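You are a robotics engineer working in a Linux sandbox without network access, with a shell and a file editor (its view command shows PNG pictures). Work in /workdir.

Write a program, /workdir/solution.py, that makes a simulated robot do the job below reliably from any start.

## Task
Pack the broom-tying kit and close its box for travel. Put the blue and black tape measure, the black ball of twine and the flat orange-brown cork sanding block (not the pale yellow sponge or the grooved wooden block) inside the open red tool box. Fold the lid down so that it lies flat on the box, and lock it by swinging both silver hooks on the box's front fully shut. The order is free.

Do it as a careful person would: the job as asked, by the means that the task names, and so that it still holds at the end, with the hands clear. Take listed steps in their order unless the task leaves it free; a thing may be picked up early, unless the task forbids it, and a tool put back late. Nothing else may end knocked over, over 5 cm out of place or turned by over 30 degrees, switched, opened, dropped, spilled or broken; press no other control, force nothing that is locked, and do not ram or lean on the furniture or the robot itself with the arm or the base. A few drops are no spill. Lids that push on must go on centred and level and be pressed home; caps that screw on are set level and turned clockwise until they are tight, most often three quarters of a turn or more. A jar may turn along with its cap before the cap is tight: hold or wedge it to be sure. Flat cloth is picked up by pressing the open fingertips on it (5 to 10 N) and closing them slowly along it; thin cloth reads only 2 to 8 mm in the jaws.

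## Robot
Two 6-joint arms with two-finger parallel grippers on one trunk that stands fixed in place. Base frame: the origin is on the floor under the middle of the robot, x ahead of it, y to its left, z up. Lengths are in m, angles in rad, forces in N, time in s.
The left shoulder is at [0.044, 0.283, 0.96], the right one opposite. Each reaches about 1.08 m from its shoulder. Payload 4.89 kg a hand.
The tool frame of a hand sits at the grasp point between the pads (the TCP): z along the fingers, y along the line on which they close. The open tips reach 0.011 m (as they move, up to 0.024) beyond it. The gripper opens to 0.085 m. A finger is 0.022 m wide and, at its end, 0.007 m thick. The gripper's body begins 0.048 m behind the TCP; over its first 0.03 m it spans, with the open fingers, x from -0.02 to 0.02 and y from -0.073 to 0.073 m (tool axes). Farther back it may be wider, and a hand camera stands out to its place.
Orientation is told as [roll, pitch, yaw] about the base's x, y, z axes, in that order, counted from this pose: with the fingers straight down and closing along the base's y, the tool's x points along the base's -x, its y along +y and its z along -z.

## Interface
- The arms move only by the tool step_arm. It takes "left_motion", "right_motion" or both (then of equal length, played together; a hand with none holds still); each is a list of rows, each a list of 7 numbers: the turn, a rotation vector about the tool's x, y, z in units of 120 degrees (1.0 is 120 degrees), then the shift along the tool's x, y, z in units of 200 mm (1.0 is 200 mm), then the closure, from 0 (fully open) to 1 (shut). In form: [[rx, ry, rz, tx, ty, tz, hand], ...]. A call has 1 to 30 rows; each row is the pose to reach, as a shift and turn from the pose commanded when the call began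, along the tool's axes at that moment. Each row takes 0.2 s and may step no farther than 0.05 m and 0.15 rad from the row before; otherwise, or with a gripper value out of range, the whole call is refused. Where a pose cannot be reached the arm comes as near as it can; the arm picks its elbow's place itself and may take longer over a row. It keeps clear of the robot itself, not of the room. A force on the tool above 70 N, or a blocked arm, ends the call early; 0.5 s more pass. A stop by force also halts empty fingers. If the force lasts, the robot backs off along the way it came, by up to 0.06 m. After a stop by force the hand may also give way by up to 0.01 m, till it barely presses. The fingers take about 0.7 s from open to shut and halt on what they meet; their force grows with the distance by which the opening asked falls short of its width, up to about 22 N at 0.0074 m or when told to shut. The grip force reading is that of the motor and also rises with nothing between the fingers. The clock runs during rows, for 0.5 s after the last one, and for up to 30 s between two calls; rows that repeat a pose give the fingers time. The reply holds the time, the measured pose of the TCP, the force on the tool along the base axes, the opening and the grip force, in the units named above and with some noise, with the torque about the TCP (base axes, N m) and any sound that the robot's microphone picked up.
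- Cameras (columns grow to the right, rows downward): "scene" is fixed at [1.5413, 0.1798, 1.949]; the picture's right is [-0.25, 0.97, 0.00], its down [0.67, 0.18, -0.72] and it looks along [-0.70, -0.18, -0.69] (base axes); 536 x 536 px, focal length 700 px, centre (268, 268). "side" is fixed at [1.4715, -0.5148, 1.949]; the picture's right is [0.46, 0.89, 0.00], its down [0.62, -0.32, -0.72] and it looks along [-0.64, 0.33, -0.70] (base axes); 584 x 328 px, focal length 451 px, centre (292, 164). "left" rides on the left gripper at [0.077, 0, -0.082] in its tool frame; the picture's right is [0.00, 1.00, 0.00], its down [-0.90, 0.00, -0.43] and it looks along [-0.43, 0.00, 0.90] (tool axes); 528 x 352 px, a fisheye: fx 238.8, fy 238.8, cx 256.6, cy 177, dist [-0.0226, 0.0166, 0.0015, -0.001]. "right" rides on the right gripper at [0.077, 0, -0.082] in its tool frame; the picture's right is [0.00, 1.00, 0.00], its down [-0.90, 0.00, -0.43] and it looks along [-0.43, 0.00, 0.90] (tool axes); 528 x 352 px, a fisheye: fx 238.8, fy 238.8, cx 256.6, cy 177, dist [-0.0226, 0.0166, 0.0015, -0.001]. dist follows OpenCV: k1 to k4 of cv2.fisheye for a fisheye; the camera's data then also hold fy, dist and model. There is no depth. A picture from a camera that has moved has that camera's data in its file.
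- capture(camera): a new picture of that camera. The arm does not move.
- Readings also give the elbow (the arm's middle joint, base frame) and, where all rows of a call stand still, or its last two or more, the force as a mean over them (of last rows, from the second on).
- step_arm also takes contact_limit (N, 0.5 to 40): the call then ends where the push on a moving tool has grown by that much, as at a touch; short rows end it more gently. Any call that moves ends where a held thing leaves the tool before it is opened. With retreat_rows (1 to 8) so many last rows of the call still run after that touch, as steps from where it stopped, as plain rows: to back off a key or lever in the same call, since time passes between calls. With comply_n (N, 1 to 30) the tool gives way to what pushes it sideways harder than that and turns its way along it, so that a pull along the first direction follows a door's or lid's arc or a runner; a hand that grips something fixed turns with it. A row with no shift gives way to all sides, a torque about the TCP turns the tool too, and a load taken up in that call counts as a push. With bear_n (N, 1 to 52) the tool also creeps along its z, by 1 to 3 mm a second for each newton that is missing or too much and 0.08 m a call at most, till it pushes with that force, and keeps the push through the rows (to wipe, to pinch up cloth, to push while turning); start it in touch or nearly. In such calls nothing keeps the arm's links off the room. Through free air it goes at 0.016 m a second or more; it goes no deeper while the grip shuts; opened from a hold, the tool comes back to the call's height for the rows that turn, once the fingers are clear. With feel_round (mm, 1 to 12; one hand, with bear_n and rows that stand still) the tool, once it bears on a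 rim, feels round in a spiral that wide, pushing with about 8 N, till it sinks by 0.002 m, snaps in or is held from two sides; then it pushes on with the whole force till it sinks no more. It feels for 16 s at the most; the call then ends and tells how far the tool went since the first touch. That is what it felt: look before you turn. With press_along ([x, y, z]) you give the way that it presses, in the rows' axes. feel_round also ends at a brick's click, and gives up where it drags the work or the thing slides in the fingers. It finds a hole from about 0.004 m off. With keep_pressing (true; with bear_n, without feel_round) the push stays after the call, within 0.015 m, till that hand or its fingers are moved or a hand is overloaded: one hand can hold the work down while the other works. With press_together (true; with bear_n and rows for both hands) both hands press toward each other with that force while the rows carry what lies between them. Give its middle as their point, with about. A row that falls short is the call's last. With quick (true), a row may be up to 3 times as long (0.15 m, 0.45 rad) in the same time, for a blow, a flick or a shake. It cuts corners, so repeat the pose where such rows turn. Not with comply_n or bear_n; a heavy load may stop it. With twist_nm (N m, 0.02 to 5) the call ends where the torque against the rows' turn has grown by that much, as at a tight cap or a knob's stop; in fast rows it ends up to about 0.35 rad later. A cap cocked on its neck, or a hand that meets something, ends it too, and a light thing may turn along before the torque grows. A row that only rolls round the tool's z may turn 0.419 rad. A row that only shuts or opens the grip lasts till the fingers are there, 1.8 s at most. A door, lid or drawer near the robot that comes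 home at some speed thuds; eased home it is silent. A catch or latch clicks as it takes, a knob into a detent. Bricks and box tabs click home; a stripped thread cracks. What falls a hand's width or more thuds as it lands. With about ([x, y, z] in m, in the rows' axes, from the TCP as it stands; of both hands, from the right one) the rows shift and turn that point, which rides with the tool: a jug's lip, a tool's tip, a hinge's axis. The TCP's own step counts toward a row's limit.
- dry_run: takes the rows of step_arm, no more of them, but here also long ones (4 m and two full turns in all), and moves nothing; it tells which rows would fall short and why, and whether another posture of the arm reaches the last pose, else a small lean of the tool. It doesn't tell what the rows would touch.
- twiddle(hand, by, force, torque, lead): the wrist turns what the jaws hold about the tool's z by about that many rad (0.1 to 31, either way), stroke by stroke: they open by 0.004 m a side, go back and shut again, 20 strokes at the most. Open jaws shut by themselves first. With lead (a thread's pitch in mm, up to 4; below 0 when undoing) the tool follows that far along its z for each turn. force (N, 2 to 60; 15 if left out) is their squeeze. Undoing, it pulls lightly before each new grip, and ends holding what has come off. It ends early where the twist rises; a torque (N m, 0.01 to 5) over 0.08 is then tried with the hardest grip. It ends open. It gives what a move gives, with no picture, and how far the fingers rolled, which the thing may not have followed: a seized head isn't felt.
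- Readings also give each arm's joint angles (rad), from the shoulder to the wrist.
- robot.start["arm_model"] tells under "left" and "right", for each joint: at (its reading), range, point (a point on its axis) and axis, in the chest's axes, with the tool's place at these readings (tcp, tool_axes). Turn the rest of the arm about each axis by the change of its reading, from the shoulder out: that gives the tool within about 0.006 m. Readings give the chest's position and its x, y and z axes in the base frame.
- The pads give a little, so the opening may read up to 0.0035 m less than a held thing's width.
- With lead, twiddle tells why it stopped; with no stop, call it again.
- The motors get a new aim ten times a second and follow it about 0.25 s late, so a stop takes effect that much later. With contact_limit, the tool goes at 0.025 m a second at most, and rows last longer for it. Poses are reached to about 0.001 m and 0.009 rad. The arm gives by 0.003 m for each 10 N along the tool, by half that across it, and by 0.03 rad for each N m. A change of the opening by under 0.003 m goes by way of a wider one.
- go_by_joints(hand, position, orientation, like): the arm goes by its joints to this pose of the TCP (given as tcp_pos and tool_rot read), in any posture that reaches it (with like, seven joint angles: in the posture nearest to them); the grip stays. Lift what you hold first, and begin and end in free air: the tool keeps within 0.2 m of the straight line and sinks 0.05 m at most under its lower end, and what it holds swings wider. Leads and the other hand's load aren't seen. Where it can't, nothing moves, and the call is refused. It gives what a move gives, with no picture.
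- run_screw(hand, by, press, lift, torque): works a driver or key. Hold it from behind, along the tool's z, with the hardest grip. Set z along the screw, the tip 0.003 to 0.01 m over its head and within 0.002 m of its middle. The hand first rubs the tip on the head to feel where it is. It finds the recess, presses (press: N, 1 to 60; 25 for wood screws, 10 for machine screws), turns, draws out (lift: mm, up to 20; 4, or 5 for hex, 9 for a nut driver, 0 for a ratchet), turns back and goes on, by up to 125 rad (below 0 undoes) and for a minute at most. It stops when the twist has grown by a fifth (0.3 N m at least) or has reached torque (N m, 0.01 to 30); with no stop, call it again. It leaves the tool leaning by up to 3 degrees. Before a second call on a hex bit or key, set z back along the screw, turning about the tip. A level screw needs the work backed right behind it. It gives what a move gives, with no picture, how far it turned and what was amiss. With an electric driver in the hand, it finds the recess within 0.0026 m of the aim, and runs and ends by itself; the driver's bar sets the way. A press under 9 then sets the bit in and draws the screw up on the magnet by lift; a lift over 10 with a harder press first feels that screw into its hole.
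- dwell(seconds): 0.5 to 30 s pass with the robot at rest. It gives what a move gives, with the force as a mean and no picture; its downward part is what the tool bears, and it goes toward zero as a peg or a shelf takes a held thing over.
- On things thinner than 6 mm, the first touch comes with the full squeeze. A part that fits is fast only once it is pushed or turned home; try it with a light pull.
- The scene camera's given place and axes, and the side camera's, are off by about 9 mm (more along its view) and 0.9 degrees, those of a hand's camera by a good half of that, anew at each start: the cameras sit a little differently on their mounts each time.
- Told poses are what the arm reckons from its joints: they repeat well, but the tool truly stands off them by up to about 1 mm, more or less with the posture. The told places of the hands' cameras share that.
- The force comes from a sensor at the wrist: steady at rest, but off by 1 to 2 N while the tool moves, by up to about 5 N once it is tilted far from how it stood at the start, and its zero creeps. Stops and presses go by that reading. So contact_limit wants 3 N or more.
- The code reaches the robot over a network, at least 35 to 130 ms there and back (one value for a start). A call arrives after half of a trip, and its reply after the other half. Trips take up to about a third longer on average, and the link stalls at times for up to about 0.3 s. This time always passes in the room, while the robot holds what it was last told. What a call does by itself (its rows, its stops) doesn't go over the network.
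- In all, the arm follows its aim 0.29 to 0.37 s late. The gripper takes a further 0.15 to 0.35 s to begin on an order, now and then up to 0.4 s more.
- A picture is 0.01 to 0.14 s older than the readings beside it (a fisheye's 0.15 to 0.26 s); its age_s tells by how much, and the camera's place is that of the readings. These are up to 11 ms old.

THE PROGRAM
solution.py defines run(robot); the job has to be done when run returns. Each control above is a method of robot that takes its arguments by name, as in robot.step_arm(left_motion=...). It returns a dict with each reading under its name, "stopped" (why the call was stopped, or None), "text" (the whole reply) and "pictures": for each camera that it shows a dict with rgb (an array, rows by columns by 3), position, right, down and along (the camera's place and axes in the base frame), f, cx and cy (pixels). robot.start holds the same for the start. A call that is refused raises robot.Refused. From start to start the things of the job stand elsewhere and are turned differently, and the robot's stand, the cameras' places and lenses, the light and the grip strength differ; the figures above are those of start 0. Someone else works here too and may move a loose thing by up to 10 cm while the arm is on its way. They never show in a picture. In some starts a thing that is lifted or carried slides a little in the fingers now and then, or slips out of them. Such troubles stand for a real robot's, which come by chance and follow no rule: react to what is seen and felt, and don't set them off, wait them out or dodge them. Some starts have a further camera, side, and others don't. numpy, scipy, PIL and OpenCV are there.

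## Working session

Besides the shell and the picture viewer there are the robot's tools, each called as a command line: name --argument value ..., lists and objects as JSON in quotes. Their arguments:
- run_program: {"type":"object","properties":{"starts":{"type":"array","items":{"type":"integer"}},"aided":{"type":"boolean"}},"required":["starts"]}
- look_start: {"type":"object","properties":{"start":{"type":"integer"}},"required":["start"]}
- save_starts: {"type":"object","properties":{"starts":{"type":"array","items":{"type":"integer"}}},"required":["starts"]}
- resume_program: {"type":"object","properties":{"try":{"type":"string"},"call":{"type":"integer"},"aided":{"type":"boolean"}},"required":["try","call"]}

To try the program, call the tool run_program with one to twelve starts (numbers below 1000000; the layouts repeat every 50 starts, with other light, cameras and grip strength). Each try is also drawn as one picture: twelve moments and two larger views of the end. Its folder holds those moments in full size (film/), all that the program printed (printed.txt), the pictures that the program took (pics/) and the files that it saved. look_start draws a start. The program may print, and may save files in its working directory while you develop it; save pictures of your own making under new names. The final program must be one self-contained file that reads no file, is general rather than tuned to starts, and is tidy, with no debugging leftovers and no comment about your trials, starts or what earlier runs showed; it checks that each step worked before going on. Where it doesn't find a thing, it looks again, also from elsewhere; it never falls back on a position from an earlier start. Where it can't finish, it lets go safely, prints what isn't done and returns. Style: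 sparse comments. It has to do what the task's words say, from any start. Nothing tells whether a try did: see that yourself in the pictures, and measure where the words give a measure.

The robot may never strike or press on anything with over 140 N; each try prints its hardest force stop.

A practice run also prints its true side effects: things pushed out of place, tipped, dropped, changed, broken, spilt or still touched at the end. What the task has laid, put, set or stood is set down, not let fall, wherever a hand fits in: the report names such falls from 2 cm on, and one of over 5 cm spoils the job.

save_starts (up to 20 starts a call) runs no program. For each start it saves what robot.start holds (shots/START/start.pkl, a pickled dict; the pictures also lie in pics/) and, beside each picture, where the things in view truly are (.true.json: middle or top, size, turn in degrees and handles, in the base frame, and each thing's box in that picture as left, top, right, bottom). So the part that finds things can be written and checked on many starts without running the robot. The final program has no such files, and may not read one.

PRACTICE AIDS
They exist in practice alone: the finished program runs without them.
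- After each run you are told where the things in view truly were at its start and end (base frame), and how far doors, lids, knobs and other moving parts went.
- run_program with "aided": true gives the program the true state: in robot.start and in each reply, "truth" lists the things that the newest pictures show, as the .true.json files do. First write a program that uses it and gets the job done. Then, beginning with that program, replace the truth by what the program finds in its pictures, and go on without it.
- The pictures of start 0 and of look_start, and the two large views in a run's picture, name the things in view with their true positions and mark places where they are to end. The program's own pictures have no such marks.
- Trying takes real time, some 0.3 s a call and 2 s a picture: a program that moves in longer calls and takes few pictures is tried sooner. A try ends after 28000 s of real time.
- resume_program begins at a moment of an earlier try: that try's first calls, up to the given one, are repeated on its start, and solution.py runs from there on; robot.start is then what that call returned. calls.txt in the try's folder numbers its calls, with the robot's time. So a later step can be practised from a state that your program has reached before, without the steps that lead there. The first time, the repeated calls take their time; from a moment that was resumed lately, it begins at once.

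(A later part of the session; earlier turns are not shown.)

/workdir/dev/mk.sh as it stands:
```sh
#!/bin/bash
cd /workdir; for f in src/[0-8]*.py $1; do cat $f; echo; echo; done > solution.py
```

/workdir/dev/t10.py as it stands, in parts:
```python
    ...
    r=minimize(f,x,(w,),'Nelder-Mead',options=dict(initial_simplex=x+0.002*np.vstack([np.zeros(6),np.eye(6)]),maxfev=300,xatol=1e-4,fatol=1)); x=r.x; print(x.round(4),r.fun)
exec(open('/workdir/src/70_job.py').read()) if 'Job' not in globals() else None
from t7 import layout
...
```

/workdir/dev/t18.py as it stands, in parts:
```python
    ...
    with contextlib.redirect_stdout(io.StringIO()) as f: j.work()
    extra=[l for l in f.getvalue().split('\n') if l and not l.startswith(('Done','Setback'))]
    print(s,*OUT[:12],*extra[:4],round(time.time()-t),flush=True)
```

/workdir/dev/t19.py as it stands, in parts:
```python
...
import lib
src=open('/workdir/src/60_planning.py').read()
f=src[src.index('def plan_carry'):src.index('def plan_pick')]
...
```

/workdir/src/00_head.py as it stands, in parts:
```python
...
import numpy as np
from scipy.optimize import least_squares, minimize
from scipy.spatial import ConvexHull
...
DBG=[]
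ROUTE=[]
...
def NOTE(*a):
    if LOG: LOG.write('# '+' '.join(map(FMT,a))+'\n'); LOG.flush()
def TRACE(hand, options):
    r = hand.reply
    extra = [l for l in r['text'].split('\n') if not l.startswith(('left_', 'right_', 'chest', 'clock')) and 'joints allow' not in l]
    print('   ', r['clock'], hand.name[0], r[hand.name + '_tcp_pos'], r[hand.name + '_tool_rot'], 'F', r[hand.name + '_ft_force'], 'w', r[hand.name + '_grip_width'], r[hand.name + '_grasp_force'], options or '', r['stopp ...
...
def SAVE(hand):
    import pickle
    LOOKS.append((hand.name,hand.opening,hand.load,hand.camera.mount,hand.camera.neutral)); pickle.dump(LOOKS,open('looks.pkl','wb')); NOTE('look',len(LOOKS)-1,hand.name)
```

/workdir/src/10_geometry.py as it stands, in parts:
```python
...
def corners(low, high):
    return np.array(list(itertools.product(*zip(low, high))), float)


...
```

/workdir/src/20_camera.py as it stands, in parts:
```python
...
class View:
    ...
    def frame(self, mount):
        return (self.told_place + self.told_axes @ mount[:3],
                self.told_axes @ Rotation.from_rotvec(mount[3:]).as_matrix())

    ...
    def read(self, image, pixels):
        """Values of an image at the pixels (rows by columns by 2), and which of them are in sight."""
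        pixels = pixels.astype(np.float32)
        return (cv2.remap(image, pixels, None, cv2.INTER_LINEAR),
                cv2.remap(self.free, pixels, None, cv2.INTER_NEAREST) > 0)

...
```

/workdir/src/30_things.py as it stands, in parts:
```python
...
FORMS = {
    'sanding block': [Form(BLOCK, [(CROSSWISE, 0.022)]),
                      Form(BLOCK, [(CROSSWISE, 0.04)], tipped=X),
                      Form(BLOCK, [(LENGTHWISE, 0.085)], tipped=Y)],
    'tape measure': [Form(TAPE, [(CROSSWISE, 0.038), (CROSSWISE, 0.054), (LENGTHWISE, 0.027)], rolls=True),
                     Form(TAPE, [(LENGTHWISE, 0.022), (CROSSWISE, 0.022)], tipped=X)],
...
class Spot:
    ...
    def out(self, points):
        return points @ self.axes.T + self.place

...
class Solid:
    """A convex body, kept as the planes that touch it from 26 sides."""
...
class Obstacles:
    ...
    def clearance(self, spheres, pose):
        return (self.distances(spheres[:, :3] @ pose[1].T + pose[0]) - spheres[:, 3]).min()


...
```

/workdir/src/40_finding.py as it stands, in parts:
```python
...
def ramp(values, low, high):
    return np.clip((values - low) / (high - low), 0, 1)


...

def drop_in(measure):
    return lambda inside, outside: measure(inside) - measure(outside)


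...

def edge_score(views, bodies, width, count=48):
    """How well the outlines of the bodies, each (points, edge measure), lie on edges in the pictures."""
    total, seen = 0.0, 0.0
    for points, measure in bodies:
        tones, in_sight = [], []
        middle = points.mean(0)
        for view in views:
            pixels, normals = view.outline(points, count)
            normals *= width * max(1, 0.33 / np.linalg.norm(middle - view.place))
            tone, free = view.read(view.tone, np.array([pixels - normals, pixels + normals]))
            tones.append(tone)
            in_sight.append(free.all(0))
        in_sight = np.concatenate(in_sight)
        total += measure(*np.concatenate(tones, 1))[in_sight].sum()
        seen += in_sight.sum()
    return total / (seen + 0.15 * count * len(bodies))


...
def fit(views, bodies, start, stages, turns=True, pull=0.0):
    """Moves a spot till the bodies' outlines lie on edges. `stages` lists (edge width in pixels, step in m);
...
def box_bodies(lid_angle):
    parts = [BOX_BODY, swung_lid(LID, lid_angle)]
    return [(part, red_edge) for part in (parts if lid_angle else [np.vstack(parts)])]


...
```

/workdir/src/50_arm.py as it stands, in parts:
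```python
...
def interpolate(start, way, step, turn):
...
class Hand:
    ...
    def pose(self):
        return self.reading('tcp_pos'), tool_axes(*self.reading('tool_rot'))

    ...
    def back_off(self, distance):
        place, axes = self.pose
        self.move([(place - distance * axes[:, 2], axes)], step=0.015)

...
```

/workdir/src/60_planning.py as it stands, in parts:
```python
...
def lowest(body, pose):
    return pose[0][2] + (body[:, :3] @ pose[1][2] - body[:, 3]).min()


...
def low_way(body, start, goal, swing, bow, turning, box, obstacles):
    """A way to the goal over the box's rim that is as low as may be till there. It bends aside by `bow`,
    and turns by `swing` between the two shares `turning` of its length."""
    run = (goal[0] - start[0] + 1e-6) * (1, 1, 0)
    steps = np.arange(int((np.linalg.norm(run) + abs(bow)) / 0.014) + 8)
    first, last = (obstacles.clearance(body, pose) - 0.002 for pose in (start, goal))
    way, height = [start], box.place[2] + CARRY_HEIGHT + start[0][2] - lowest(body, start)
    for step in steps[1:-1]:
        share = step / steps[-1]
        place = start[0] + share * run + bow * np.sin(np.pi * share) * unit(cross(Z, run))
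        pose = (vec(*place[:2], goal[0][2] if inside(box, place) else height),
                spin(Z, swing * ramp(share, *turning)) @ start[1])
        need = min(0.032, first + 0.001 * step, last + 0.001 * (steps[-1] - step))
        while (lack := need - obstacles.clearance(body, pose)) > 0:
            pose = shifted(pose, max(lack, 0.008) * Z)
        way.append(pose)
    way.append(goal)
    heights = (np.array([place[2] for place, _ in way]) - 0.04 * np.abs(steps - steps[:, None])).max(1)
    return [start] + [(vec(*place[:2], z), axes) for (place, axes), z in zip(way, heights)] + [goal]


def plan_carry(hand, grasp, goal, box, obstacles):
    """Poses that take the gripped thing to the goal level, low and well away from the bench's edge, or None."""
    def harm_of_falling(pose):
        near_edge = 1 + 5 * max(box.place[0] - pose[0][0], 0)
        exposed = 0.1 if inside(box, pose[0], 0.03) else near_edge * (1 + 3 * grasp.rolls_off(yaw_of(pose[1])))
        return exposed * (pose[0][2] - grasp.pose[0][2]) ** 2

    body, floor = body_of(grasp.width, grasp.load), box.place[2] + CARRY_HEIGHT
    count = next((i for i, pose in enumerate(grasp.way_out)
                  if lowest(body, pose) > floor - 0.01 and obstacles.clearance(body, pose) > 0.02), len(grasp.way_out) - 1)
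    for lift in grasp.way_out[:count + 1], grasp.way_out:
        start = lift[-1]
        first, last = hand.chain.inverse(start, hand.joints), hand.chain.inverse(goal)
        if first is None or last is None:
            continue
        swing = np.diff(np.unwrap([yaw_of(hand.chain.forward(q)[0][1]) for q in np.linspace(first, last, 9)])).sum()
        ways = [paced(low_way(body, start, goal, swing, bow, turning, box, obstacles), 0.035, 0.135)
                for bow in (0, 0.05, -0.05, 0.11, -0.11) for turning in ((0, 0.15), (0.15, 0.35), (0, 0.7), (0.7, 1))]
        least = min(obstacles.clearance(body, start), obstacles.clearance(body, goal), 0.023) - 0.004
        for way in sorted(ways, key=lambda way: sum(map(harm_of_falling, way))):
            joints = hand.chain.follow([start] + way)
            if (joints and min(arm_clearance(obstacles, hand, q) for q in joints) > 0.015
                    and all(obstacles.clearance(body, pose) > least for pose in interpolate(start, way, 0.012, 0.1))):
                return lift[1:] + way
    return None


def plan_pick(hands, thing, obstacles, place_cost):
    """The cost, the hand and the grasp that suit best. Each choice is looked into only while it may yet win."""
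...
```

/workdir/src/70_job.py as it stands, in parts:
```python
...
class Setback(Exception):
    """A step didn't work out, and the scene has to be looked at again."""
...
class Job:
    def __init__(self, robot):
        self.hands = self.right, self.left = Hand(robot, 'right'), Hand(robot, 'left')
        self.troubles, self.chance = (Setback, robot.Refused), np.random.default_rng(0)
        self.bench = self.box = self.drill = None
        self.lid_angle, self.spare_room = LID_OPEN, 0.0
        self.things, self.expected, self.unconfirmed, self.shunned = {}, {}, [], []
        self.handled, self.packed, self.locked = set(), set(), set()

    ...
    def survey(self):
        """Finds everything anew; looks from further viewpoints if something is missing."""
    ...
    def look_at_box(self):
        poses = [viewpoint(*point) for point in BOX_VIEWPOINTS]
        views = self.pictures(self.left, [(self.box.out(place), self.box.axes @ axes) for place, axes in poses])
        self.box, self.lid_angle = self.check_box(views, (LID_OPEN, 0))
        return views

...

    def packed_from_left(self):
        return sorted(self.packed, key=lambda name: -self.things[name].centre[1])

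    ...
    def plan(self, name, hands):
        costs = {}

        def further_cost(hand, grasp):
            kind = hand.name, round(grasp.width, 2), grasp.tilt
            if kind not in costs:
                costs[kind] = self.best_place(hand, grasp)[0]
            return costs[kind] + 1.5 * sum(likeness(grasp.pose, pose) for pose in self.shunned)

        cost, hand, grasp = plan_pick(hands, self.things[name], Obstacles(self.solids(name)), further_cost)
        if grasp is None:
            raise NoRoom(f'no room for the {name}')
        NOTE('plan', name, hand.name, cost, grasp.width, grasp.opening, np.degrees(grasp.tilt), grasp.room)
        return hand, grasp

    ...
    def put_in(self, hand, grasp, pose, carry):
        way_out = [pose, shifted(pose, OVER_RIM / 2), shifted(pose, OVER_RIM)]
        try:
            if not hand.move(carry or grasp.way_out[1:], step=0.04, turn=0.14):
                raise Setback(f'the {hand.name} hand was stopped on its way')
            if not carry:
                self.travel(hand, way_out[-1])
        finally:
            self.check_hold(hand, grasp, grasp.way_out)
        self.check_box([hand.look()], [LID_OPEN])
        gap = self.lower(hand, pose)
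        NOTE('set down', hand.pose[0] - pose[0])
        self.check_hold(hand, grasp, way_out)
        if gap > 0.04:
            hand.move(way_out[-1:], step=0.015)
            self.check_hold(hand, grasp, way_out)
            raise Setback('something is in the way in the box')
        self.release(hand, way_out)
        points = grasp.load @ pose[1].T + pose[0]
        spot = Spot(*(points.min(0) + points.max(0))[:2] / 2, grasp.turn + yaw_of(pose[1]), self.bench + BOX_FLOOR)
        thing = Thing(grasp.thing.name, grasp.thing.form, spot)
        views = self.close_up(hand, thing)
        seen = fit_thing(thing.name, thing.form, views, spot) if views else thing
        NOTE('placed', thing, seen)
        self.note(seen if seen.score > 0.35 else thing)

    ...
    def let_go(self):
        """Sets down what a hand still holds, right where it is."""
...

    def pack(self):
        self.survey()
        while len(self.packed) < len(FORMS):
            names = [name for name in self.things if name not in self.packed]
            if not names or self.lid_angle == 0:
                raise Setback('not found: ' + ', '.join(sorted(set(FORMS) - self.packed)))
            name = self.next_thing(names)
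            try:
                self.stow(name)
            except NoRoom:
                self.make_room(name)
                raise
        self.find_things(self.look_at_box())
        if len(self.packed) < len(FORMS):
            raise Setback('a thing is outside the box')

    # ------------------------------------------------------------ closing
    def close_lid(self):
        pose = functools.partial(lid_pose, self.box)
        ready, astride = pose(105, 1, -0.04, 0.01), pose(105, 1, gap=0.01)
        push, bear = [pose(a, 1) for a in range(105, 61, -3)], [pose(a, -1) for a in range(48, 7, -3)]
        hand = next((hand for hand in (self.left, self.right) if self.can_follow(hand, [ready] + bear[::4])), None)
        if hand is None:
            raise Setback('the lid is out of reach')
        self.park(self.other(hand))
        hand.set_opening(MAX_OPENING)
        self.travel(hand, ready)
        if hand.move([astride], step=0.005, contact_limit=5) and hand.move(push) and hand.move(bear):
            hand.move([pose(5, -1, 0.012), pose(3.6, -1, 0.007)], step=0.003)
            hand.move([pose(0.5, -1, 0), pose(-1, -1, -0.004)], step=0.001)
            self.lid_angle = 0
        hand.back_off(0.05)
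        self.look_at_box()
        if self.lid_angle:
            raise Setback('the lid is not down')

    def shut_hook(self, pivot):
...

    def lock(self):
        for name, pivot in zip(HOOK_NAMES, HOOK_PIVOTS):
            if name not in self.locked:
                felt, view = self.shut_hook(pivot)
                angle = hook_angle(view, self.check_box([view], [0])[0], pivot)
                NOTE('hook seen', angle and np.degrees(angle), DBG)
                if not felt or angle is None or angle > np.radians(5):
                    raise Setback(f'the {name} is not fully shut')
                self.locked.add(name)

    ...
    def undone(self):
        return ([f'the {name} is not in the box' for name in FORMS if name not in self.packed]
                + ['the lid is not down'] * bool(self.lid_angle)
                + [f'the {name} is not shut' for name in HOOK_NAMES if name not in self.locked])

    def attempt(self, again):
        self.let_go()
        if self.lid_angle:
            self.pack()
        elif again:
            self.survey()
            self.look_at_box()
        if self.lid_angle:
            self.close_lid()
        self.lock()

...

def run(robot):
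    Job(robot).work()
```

View /workdir/view/a.png

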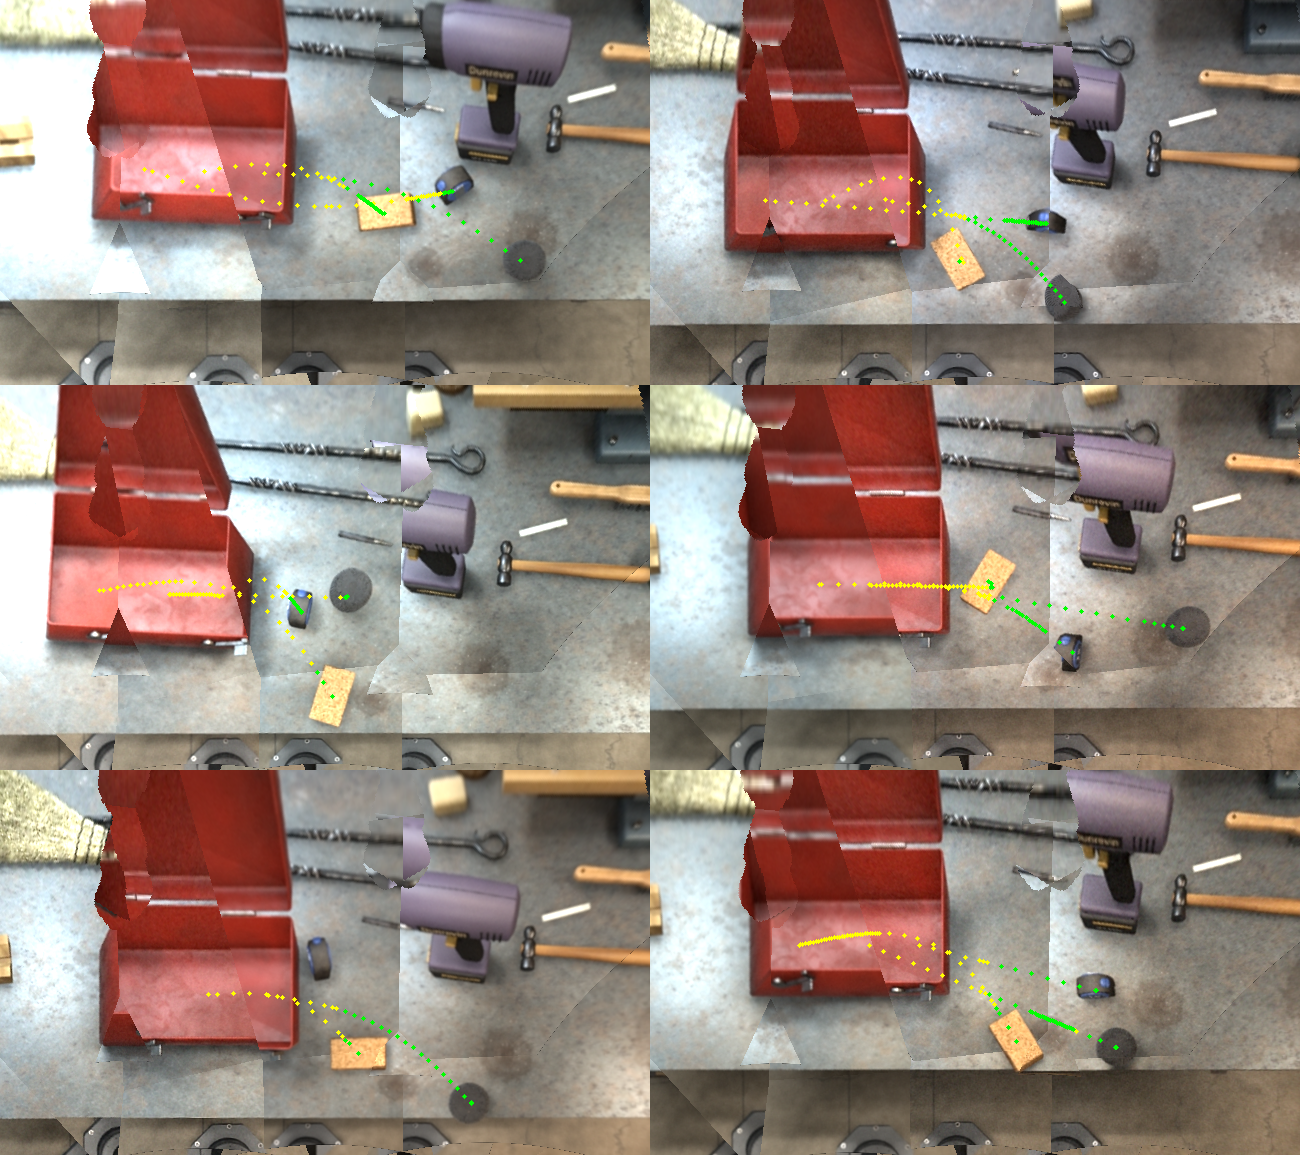

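```bash
cd /workdir; cp -r src dev/src_018; python - <<'EOF'
def edit(p,*pairs):
    s=open(p).read()
    for a,b in pairs:
        assert s.count(a)==1,(p,a,s.count(a))
        s=s.replace(a,b)
    open(p,'w').write(s)

s=open('src/00_head.py').read()
i=s.index('DBG=[]')
open('src/01_debug.py','w').write(s[i:])
open('src/00_head.py','w').write('''"""Packs the tape measure, the twine and the sanding block into the tool box, then shuts and locks it.

Everything is found by fitting simple shapes to the pictures of the two hand cameras.
A pose is a pair (place, axes) in the base frame.
"""
'''+s[:i].replace("from scipy.optimize","from scipy.ndimage import grey_closing\nfrom scipy.optimize"))

edit('src/60_planning.py',
("""    heights = (np.array([place[2] for place, _ in way]) - 0.04 * np.abs(steps - steps[:, None])).max(1)
""","""    heights = grey_closing([place[2] for place, _ in way], 5, mode='nearest')
    heights = (heights - 0.04 * np.abs(steps - steps[:, None])).max(1)
"""))

edit('src/70_job.py',
("        if gap > 0.04:\n","        if gap > 0.048:\n"),
("        self.troubles, self.chance = (Setback, robot.Refused), np.random.default_rng(0)\n","        self.setbacks, self.chance = [], np.random.default_rng(0)\n"),
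("""    def pack(self):
        self.survey()
        while len(self.packed) < len(FORMS):
            names = [name for name in self.things if name not in self.packed]
            if not names or self.lid_angle == 0:
                raise Setback('not found: ' + ', '.join(sorted(set(FORMS) - self.packed)))
""","""    def pack(self):
        while self.unpacked():
            names = [name for name in self.unpacked() if name in self.things]
            if not names:
                raise Setback('not found: ' + ', '.join(self.unpacked()))
"""),
("""        if len(self.packed) < len(FORMS):
            raise Setback('a thing is outside the box')
""","""        if self.unpacked():
            raise Setback('outside the box: ' + ', '.join(self.unpacked()))
"""),
("""    def packed_from_left(self):
""","""    def unpacked(self):
        return [name for name in FORMS if name not in self.packed]

    def packed_from_left(self):
"""),
("""        hand.back_off(0.05)
        self.look_at_box()
        if self.lid_angle:
            raise Setback('the lid is not down')
""","""        hand.back_off(0.05)
"""),
("""    def lock(self):
""","""    def lock(self):
        self.look_at_box()
        if self.lid_angle:
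            raise Setback('the lid is not down')
"""),
("for name in FORMS if name not in self.packed]\n                +","for name in self.unpacked()]\n                +"),
)
s=open('src/70_job.py').read()
i=s.index('    def attempt(self, again):'); j=s.index('def run(robot):')
s=s[:i]+'''    def attempt(self):
        self.let_go()
        self.survey()
        if self.lid_angle:
            self.pack()
            self.close_lid()
        elif self.unpacked():
            raise Setback('the lid is down too early')
        self.lock()

    def guarded(self, step, *arguments):
        try:
            step(*arguments)
        except Exception as trouble:
            self.setbacks.append(f'{type(trouble).__name__}: {trouble}')
            print(self.setbacks[-1])
            NOTE('SETBACK', self.setbacks[-1])

    def patient(self):
        return len(self.setbacks) < 15 and all(self.setbacks.count(setback) < 5 for setback in self.setbacks)

    def work(self):
        while self.undone() and self.patient():
            self.guarded(self.attempt)
        self.guarded(self.let_go)
        for hand in self.hands:
            self.guarded(self.park, hand)
        print('Not done: ' + '; '.join(self.undone()) if self.undone() else 'Done: packed, closed and locked.')


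'''+s[j:]
open('src/70_job.py','w').write(s)

s=open('src/40_finding.py').read()
i=s.index('def drop_in'); j=s.index('def edge_score')
part=s[i:j].replace('inside','inner').replace('outside','outer')
open('src/40_finding.py','w').write(s[:i]+part+s[j:])
EOF
cat > dev/final.sh <<'EOF'
#!/bin/bash
# the build without any debugging
cd /workdir; for f in src/[0-8]*.py; do [ $f = src/01_debug.py ] || { cat $f; echo; echo; }; done | grep -vE "^ *(NOTE\(|TRACE\(|SAVE\(|DBG\[:\]|ROUTE\[:\]|if ROUTE\[0\])" | python -c "
import sys,re
s=sys.stdin.read(); s=re.sub(r'\n{4,}','\n\n\n',s); open('${1:-solution.py}','w').write(s.rstrip()+'\n')"
EOF
chmod +x dev/final.sh; dev/final.sh /tmp/final.py; wc -l /tmp/final.py; grep -nE "NOTE|DBG|ROUTE|TRACE|SAVE|open\(" /tmp/final.py; awk 'length>120{print FILENAME":"FNR": "length}' /tmp/final.py | wc -l; grep -c '"""' /tmp/final.py; python -m pyflakes /tmp/final.py 2>&1 | head; python -m pycodestyle --version
```

```text
1575 /tmp/final.py
8
75
python3.13: No module named pyflakes
python3.13: No module named pycodestyle
```

```bash
cd /workdir; awk 'length>120{print FNR": "length": "$0}' /tmp/final.py; grep -n '"""\|#' /tmp/final.py | cut -c1-150; python - <<'EOF'
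import ast,re,collections
src=open('/tmp/final.py').read(); t=ast.parse(src)
names=collections.Counter(re.findall(r'[A-Za-z_]\w*',src))
for n in ast.walk(t):
    if isinstance(n,(ast.FunctionDef,ast.ClassDef)) and names[n.name]<2: print('unused def',n.name)
    if isinstance(n,ast.Name) and isinstance(n.ctx,ast.Store) and names[n.id]<2: print('unused name',n.id)
    if isinstance(n,ast.Attribute) and isinstance(n.ctx,ast.Store) and names[n.attr]<2: print('unused attr',n.attr)
    if isinstance(n,(ast.Import,ast.ImportFrom)):
        for a in n.names:
            if names[a.asname or a.name]<2: print('unused import',a.name)
for f in ast.walk(t):
    if isinstance(f,ast.FunctionDef):
        loads={n.id for n in ast.walk(f) if isinstance(n,ast.Name) and isinstance(n.ctx,ast.Load)}
        st={n.id for n in ast.walk(f) if isinstance(n,ast.Name) and isinstance(n.ctx,ast.Store)}|{a.arg for a in f.args.args}
        if st-loads-{'_','self'}: print(f.name,'unused',st-loads-{'_','self'})
EOF
```

```text
342: 121: HOOK = (corners((-0.006, -0.0125, -0.011), (0.006, 0.011, 0.066)), corners((-0.022, -0.0125, 0.044), (0, -0.008, 0.062)))
392: 121:         return (self.planes @ flat).reshape(-1, len(Solid.SIDES), flat.shape[1]).max(1).min(0).reshape(points.shape[:-1])
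432: 122:     return ramp(tone[..., 1] - tone[..., 2], 0.1, 0.2) * ramp(tone[..., 2], -0.05, -0.12) * ramp(tone[..., 1], 0.35, 0.25)
551: 124:     edges = [(-0.0125, z, -1) for z in np.linspace(0, 0.042, 22)] + [(-0.0045, z, 1) for z in np.linspace(0.014, 0.042, 14)]
568: 121:              for dx, dy in itertools.product(np.linspace(-0.04, 0.04, 5), repeat=2) for yaw in np.arange(16) * np.pi / 8]
1002: 123:                   if lowest(body, pose) > floor - 0.01 and obstacles.clearance(body, pose) > 0.02), len(grasp.way_out) - 1)
1243: 124:         box, score, lid_angle = max(((*fit(views, box_bodies(angle), self.box, ((5, 0.008), (1.5, 0.002)), pull=200), angle)
1365: 122:             if min(np.linalg.norm(place - hand.pose[0]) for place, _ in interpolate(way_out[0], way_out, 0.01, 1)) < 0.02:
1:"""Packs the tape measure, the twine and the sanding block into the tool box, then shuts and locks it.
5:"""
26:# ---------------------------------------------------------------- geometry
71:    """How far the pads stand forward of where they stand when fully open."""
77:    """Convex pieces of the gripper, as corner points in the tool frame."""
92:# ---------------------------------------------------------------- cameras
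95:    """What is learnt about a hand camera: how it sits on its mount (shift, turn), and the bench's tone in it."""
103:    """One picture of a hand camera. `in_front` lists the bodies that ride with the tool and hide a part of it."""
120:        # Brightness, red over green and green over blue, all counted from the bench's.
149:        """Directions to the points in the camera's own axes."""
153:        """Values of an image at the pixels (rows by columns by 2), and which of them are in sight."""
162:        """This picture, less the parts round the centre where an obstacle stands nearer."""
174:        """Pixels evenly round the outline of a convex body, and the outward direction at each."""
203:# ---------------------------------------------------------------- calibration on the bench's texture
206:    """The picture's fine grain as seen from above, and where it shows a dull surface from near enough."""
217:    """The height at which the pictures agree best."""
231:    """For each pair of pictures, the rays that meet the same patches of the bench."""
254:    """Learns the cameras' mounts and tones. Returns the bench's height and how many patches of it agree."""
280:        # Glare only ever turns the bench bluer.
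287:# ---------------------------------------------------------------- the things' shapes
290:    """Corner points of a round rod along x."""
296:    """Corner points of the box's body or lid: a rim at z = 0, and rounded edges at the given depth."""
305:    """One way in which a thing can rest. `grips` lists (direction of closing, height of the grasp point);
306:    `rolls` tells that it can roll along its own x."""
334:# The box's frame: under the middle of its bottom, x toward the hinge.
344:# The cordless drill that stands among the things; its frame is on the bench, x along the bit.
355:    """Where a thing stands: a place and a turn about the vertical."""
376:    """A convex body, kept as the planes that touch it from 26 sides."""
389:        """From each point to the nearest solid; negative inside one."""
395:        """Which of the points can't be seen from the eye."""
421:# ---------------------------------------------------------------- finding things in the pictures
471:    """How well the outlines of the bodies, each (points, edge measure), lie on edges in the pictures."""
493:    """Moves a spot till the bodies' outlines lie on edges. `stages` lists (edge width in pixels, step in m);
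494:    `pull` holds it near the start where the pictures leave it free."""
512:    """For each picture, its tones at the points of a level grid and which of these points it shows."""
523:    """At each point of the grid, how strongly the pictures that show it agree on the measure."""
550:    """The angle at which the edges of a hook's arm show best on the red wall, or None."""
584:    """How far any corner of a thing differs between two findings."""
589:    """The nearest pictures in which a thing standing at the place would be well in sight."""
600:    """From 0 to 1: how well what lies within the outline is coloured like the named thing."""
634:    """For each thing, the places where the pictures agree on its colour."""
644:    """The named thing as it might stand at each of the places, on the bench or in the box."""
653:# ---------------------------------------------------------------- arms
656:    """Kinematics of one arm, from the robot's own arm model."""
671:        """The tool's pose, and a point on each joint's axis with that axis."""
684:        """Joint angles that reach the pose with some play at every joint, or None."""
700:        """Joint angles for each of the poses, if the arm can go through them without a flip."""
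710:        """The posture q, drawn up and in by that share."""
714:        """The tool's pose, and the arm's bends from the elbow to the wrist."""
730:    """The way in even strides, whatever the spacing of its poses."""
763:        """Runs through the poses, one a row. False if the arm was stopped or fell short."""
792:# ---------------------------------------------------------------- planning
800:    """Spheres (x, y, z, radius) of no size all over the surface that the points span."""
810:    """The hand at that opening, in the tool frame."""
853:    """Poses that take the hand to the joint angles `goal`. It rises on the way no more than it must,
854:    and tries detours at random where that isn't enough."""
881:    """A way to grip a thing. The jaws turn the thing by `skew` as they shut."""
895:        """From 0 to 1: how squarely the thing would roll toward the bench's edge with the tool at that yaw."""
899:        """Poses that lead from here out into free air, for the open hand as for the lifted thing."""
929:    """Yields (awkwardness, arguments of Grasp)."""
942:    """The cost and the pose of the best place in the box for the gripped thing, standing as it stood.
943:    A stretch `keep_free` long is left at the box's right end, which both arms reach, for what is still to come."""
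972:    """A way to the goal over the box's rim that is as low as may be till there. It bends aside by `bow`,
973:    and turns by `swing` between the two shares `turning` of its length."""
994:    """Poses that take the gripped thing to the goal level, low and well away from the bench's edge, or None."""
1021:    """The cost, the hand and the grasp that suit best. Each choice is looked into only while it may yet win."""
1059:    """Yields ways (above, on top, drawn aside, above) for the shut fingers, those that gain most room first."""
1080:# ---------------------------------------------------------------- the job
1082:# Viewpoints as (x, y, z, pitch, yaw) of the tool; those of the box count from the box.
1099:    """A step didn't work out, and the scene has to be looked at again."""
1103:    """There is no way to grip a thing, or no place for it in the box."""
1111:    """1 for two poses that put the fingers in the same places, 2 if they also hold the hand alike."""
1118:    """The open fingers astride the lid's front wall: one pushes it from behind (side 1) or bears its rim (side -1)."""
1127:    """The shut fingers behind the tab of a hook that stands at that angle."""
1142:    # ------------------------------------------------------------ getting about
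1173:    # ------------------------------------------------------------ looking
1192:        """Finds everything anew; looks from further viewpoints if something is missing."""
1218:        """A sighting's score, weighed with how the thing stood and where it was last known to be."""
1225:        """A thing that was set down in the box counts as packed unless it is clearly seen elsewhere."""
1242:        """The box and its lid's angle as new pictures show them, near where the box was."""
1256:        """A list with a new picture, if that share of the thing's place is in sight in it."""
1260:        """Whether the pictures belie the thing's place. A place that is found again after that is believed."""
1269:    # ------------------------------------------------------------ packing
1275:        """The thing that the others hinder least; of equals, the one that is hardest to get at."""
1309:        """Brings a hand over the thing, until a picture from there agrees with the plan."""
1361:        """If the thing is gone, the hand rises clear of it, by the way out where that is near."""
1378:        """Lowers the load toward the pose till it rests. Returns how far above the pose that is."""
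1425:        """Sets down what a hand still holds, right where it is."""
1448:        """Draws a thing that is hemmed in toward the open, with the shut fingertips on its top."""
1463:        """Frees the thing if it can't be gripped; else moves what is packed further into the box."""
1486:    # ------------------------------------------------------------ closing
1505:        """Pushes a hook round to its stop. Returns whether it felt the stop, and a picture of the box's front."""
1538:    # ------------------------------------------------------------ all of it
from_above unused {'seen'}
plan unused {'cost'}
```

```bash
cd /workdir; python - <<'EOF'
import glob,re
drop=['Convex pieces of the gripper','Directions to the points','The height at which the pictures','Corner points of a round rod','Where a thing stands: a place','At each point of the grid','How far any corner of a thing','The nearest pictures in which','For each thing, the places where','The named thing as it might','Kinematics of one arm','The posture q, drawn up','The way in even strides','The hand at that opening',"A sighting's score",'The box and its lid','A list with a new picture','If the thing is gone','Sets down what a hand still','Which of the points can','From each point to the nearest','Joint angles that reach the pose','Joint angles for each of the poses','How well the outlines of the bodies','For each picture, its tones',"The angle at which the edges of a hook",'From 0 to 1: how well what lies','Finds everything anew','Frees the thing if it','The picture\'s fine grain']
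n=0
for p in glob.glob('src/[1-8]*.py'):
    L=open(p).read().split('\n'); out=[]
    for i,l in enumerate(L):
        if any(l.strip().startswith('"""'+d) for d in drop):
            assert l.strip().endswith('"""'); n+=1; out.append(None); continue
        out.append(l)
    res=[]
    for i,l in enumerate(out):
        if l is None: continue
        if l=='' and i and out[i-1] is None and res[-1].startswith('class '): continue
        res.append(l)
    open(p,'w').write('\n'.join(res))
print(n,len(drop))
def edit(p,*pairs):
    s=open(p).read()
    for a,b in pairs:
        assert s.count(a)==1,(p,a,s.count(a))
        s=s.replace(a,b)
    open(p,'w').write(s)
edit('src/30_things.py',
("HOOK = (corners((-0.006, -0.0125, -0.011), (0.006, 0.011, 0.066)), corners(","HOOK = (corners((-0.006, -0.0125, -0.011), (0.006, 0.011, 0.066)),\n        corners("),
("        return (self.planes @ flat).reshape(-1, len(Solid.SIDES), flat.shape[1]).max(1).min(0).reshape(points.shape[:-1])",
 "        beyond = (self.planes @ flat).reshape(-1, len(Solid.SIDES), flat.shape[1])\n        return beyond.max(1).min(0).reshape(points.shape[:-1])"))
edit('src/40_finding.py',
("    return ramp(tone[..., 1] - tone[..., 2], 0.1, 0.2) * ramp(tone[..., 2], -0.05, -0.12) * ramp(tone[..., 1], 0.35, 0.25)",
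 "    red, green = tone[..., 1], tone[..., 2]\n    return ramp(red - green, 0.1, 0.2) * ramp(green, -0.05, -0.12) * ramp(red, 0.35, 0.25)"),
("    edges = [(-0.0125, z, -1) for z in np.linspace(0, 0.042, 22)] + [(-0.0045, z, 1) for z in np.linspace(0.014, 0.042, 14)]",
 "    edges = ([(-0.0125, z, -1) for z in np.linspace(0, 0.042, 22)]\n             + [(-0.0045, z, 1) for z in np.linspace(0.014, 0.042, 14)])"),
("             for dx, dy in itertools.product(np.linspace(-0.04, 0.04, 5), repeat=2) for yaw in np.arange(16) * np.pi / 8]",
 "             for dx, dy in itertools.product(np.linspace(-0.04, 0.04, 5), repeat=2)\n             for yaw in np.arange(16) * np.pi / 8]"))
edit('src/60_planning.py',
("""    count = next((i for i, pose in enumerate(grasp.way_out)
                  if lowest(body, pose) > floor - 0.01 and obstacles.clearance(body, pose) > 0.02), len(grasp.way_out) - 1)
    for lift in grasp.way_out[:count + 1], grasp.way_out:
""","""    count = next((i + 1 for i, pose in enumerate(grasp.way_out)
                  if lowest(body, pose) > floor - 0.01 and obstacles.clearance(body, pose) > 0.02), None)
    for lift in grasp.way_out[:count], grasp.way_out:
"""))
edit('src/70_job.py',
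("""        box, score, lid_angle = max(((*fit(views, box_bodies(angle), self.box, ((5, 0.008), (1.5, 0.002)), pull=200), angle)
                                     for angle in lid_angles), key=lambda found: found[1])
""","""        stages = (5, 0.008), (1.5, 0.002)
        box, score, lid_angle = max(((*fit(views, box_bodies(angle), self.box, stages, pull=200), angle)
                                     for angle in lid_angles), key=lambda found: found[1])
"""),
("""            if min(np.linalg.norm(place - hand.pose[0]) for place, _ in interpolate(way_out[0], way_out, 0.01, 1)) < 0.02:
""","""            places = [place for place, _ in interpolate(way_out[0], way_out, 0.01, 1)]
            if np.linalg.norm(places - hand.pose[0], axis=1).min() < 0.02:
"""),
("        cost, hand, grasp = plan_pick(","        _, hand, grasp = plan_pick("),
("hand.name, cost, grasp.width","hand.name, 0, grasp.width"))
EOF
dev/final.sh /tmp/final.py; wc -l /tmp/final.py; awk 'length>120' /tmp/final.py; grep -c '"""' /tmp/final.py; sed -n 1,40p /tmp/final.py; grep -n -A3 "^class " /tmp/final.py | head -80
```

```text
30 30
1551 /tmp/final.py
45
"""Packs the tape measure, the twine and the sanding block into the tool box, then shuts and locks it.

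Everything is found by fitting simple shapes to the pictures of the two hand cameras.
A pose is a pair (place, axes) in the base frame.
"""
import copy
import functools
import heapq
import itertools

import cv2
import numpy as np
from scipy.ndimage import grey_closing
from scipy.optimize import least_squares, minimize
from scipy.spatial import ConvexHull
from scipy.spatial.transform import Rotation

MAX_OPENING = 0.085
WRIST_BEHIND = 0.242
CAMERA_PLACE = np.array([0.077, 0.0, -0.082])
CAMERA_AXES = np.array([[0, 1, 0], [-0.903, 0, -0.43], [-0.43, 0, 0.903]]).T
FISHEYE_FIELD = 1.04
WORK_AREA = ((0.35, -0.8), (0.98, 0.8))


# ---------------------------------------------------------------- geometry

TOOL_DOWN = np.diag([-1.0, 1.0, -1.0])
X, Y, Z = np.eye(3)


def vec(*values):
    return np.array(values, float)


def unit(v):
    return v / np.sqrt(v @ v)


def cross(a, b):
93:class Camera:
94-    """What is learnt about a hand camera: how it sits on its mount (shift, turn), and the bench's tone in it."""
95-
96-    def __init__(self):
--
101:class View:
102-    """One picture of a hand camera. `in_front` lists the bodies that ride with the tool and hide a part of it."""
103-
104-    def __init__(self, picture, camera, in_front):
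--
299:class Form:
300-    """One way in which a thing can rest. `grips` lists (direction of closing, height of the grasp point);
301-    `rolls` tells that it can roll along its own x."""
302-
--
350:class Spot:
351-    def __init__(self, x, y, yaw, z):
352-        self.place, self.yaw, self.axes = vec(x, y, z), yaw, spin(Z, yaw)
353-
--
369:class Solid:
370-    """A convex body, kept as the planes that touch it from 26 sides."""
371-    SIDES = np.array([unit(vec(*side)) for side in itertools.product((-1, 0, 1), repeat=3) if any(side)])
372-
--
378:class Obstacles:
379-    def __init__(self, solids):
380-        self.planes = np.float32([np.c_[solid.normals, -solid.offsets] for solid in solids]).reshape(-1, 4)
381-
--
567:class Thing:
568-    def __init__(self, name, form, spot, score=0.0, views=()):
569-        self.name, self.form, self.spot, self.score, self.views = name, form, spot, score, list(views)
570-        self.points = spot.out(form.points)
--
642:class Chain:
643-    JOINTS = [0, 1, 3, 4, 5, 6]
644-    RAISED = vec(0, -0.1, 1.35, 1.45, np.pi / 2, 0)
645-
--
721:class Hand:
722-    def __init__(self, robot, name):
723-        self.robot, self.name, self.reply = robot, name, robot.start
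724-        self.chain = Chain(robot.start['arm_model'][name], np.array(robot.start['chest position']))
--
861:class Grasp:
862-    """A way to grip a thing. The jaws turn the thing by `skew` as they shut."""
863-
864-    def __init__(self, thing, direction, height, side, tilt, slide, skew, spare):
--
1079:class Setback(Exception):
1080-    """A step didn't work out, and the scene has to be looked at again."""
1081-
1082-
1083:class NoRoom(Setback):
1084-    """There is no way to grip a thing, or no place for it in the box."""
1085-
1086-
--
1114:class Job:
1115-    def __init__(self, robot):
1116-        self.hands = self.right, self.left = Hand(robot, 'right'), Hand(robot, 'left')
1117-        self.setbacks, self.chance = [], np.random.default_rng(0)
```

```bash
cd /workdir; export OMP_NUM_THREADS=1 OPENBLAS_NUM_THREADS=1; cd dev; sed -i "s/not l.startswith(('Done','Setback'))/not l.startswith(('Done','Setback','NoRoom'))/" t18.py; (python t18.py $(seq 50 69) > a.txt 2>&1 &) ; timeout 570 python t18.py $(seq 70 89) > b.txt 2>&1; sleep 20; cat a.txt b.txt | sed -E 's# c[0-9]+/hi([0-9]+)[^ ]*# h\1#g'
```

```text
50 ball:r,r72 h7 tape:r,r15 h5 DRAG[[-0.042, -0.017, 0.0]] !!NoRoom: no room for the sanding block sand:r,r4 h16 21
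51 tape:r,r20 h5 sand:r,r33 h30 ball:r,r32 h15    IKFAIL right [0.75  0.13  1.039] 16
52 tape:r,r22 R0.02/0.12 h5 sand:r,r75 h7 ball:r,r88 h5 10
53 tape:r,r22 R0.02/0.12 h5 sand:r,r30 h7 ball:r,r99 h5 16
54 tape:r,r71 h6 sand:r,r32 h6 ball:r,r54 h5 9
55 sand:r,r0 R0.02/0.12 h14 tape:r,r42 h5 ball:r,r32 h5 13
56 sand:r,r32 h16 tape:r,r26 h5 ball:r,r71 h5 24
57 sand:r,r22 h8 tape:r,r46 h5 ball:r,r99 h5 10
58 sand:l,r26 h7 tape:r,r25 h25 ball:r,r99 h5 9
59 sand:r,r65 h5 tape:r,r40 h5 ball:r,r33 h6 19
60 tape:l,r18 h6 sand:r,r29 h5 ball:r,r26 h5 18
61 tape:r,r49 h5 sand:r,r99 h5 ball:r,r44 h5 12
62 tape:r,r62 h6 ball:r,r40 h6 sand:r,r88 h6 10
63 tape:r,r31 h6 ball:r,r48 h5 sand:r,r91 h5 9
64 sand:l,r30 h6 ball:r,r47 h6 tape:l,r18 h6 12
65 tape:r,r23 h8 sand:r,r71 h6 ball:r,r99 h5 11
66 tape:r,r20 h6 sand:r,r24 h5 ball:r,r99 h5 15
67 tape:r,r14 h6 sand:r,r99 h6 ball:r,r23 h6 15
68 sand:r,r62 h7 ball:r,r37 h5 tape:r,r18 h5 8
69 tape:r,r18 h11 sand:r,r24 h6 ball:r,r33 h14 14
70 sand:l,r34 h6 tape:r,r61 h5 ball:r,r99 h6 9
71 sand:r,r11 h6 tape:r,r81 h5 ball:r,r99 h5 14
72 sand:r,r11 h9 tape:r,r96 h5 ball:r,r99 h5 16
73 tape:r,r15 NOCARRY sand:r,r23 h9 ball:r,r31 h5 17
74 ball:r,r18 R0.02/0.12 h5 sand:r,r44 h5 tape:r,r47 h5 11
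75 sand:r,r22 h5 ball:r,r3 h5 tape:l,r14 NOCARRY 17
76 sand:r,r21 h6 tape:r,r23 h5 ball:r,r74 h5 11
77 tape:l,r34 h10 sand:r,r60 h5 ball:r,r91 h5 15
78 tape:l,r78 h5 sand:r,r74 h6 ball:r,r99 h4 10
79 tape:l,r26 h5 ball:r,r22 h5 sand:r,r93 h5 R0.02/0.12 10
80 sand:r,r19 h6 tape:r,r21 h5 ball:r,r23 h5 22
81 sand:r,r6 h6 tape:r,r73 h5 ball:r,r99 h5 11
82 tape:r,r18 R0.02/0.12 NOCARRY R0.02/0.12 sand:r,r30 h5 ball:r,r99 h4 15
83 sand:r,r30 h6 ball:r,r22 h21 tape:r,r62 h5 33
84 tape:r,r22 h6 sand:r,r21 h6 ball:r,r99 h6 9
85 ball:r,r23 h11 tape:r,r15 h4 sand:r,r20 h8 13
86 tape:l,r45 h6 sand:r,r99 h6 ball:r,r99 h4 10
87 tape:l,r16 h5 sand:r,r46 h6 ball:r,r34 h5 9
88 tape:l,r13 h6 sand:r,r46 h6 ball:r,r99 h6 15
89 sand:r,r20 h6 ball:r,r69 h7 tape:r,r23 h5 16
```

```bash
cd /workdir; dev/mk.sh; python -c "import ast;ast.parse(open('solution.py').read())"
```

```text
(no output)
```

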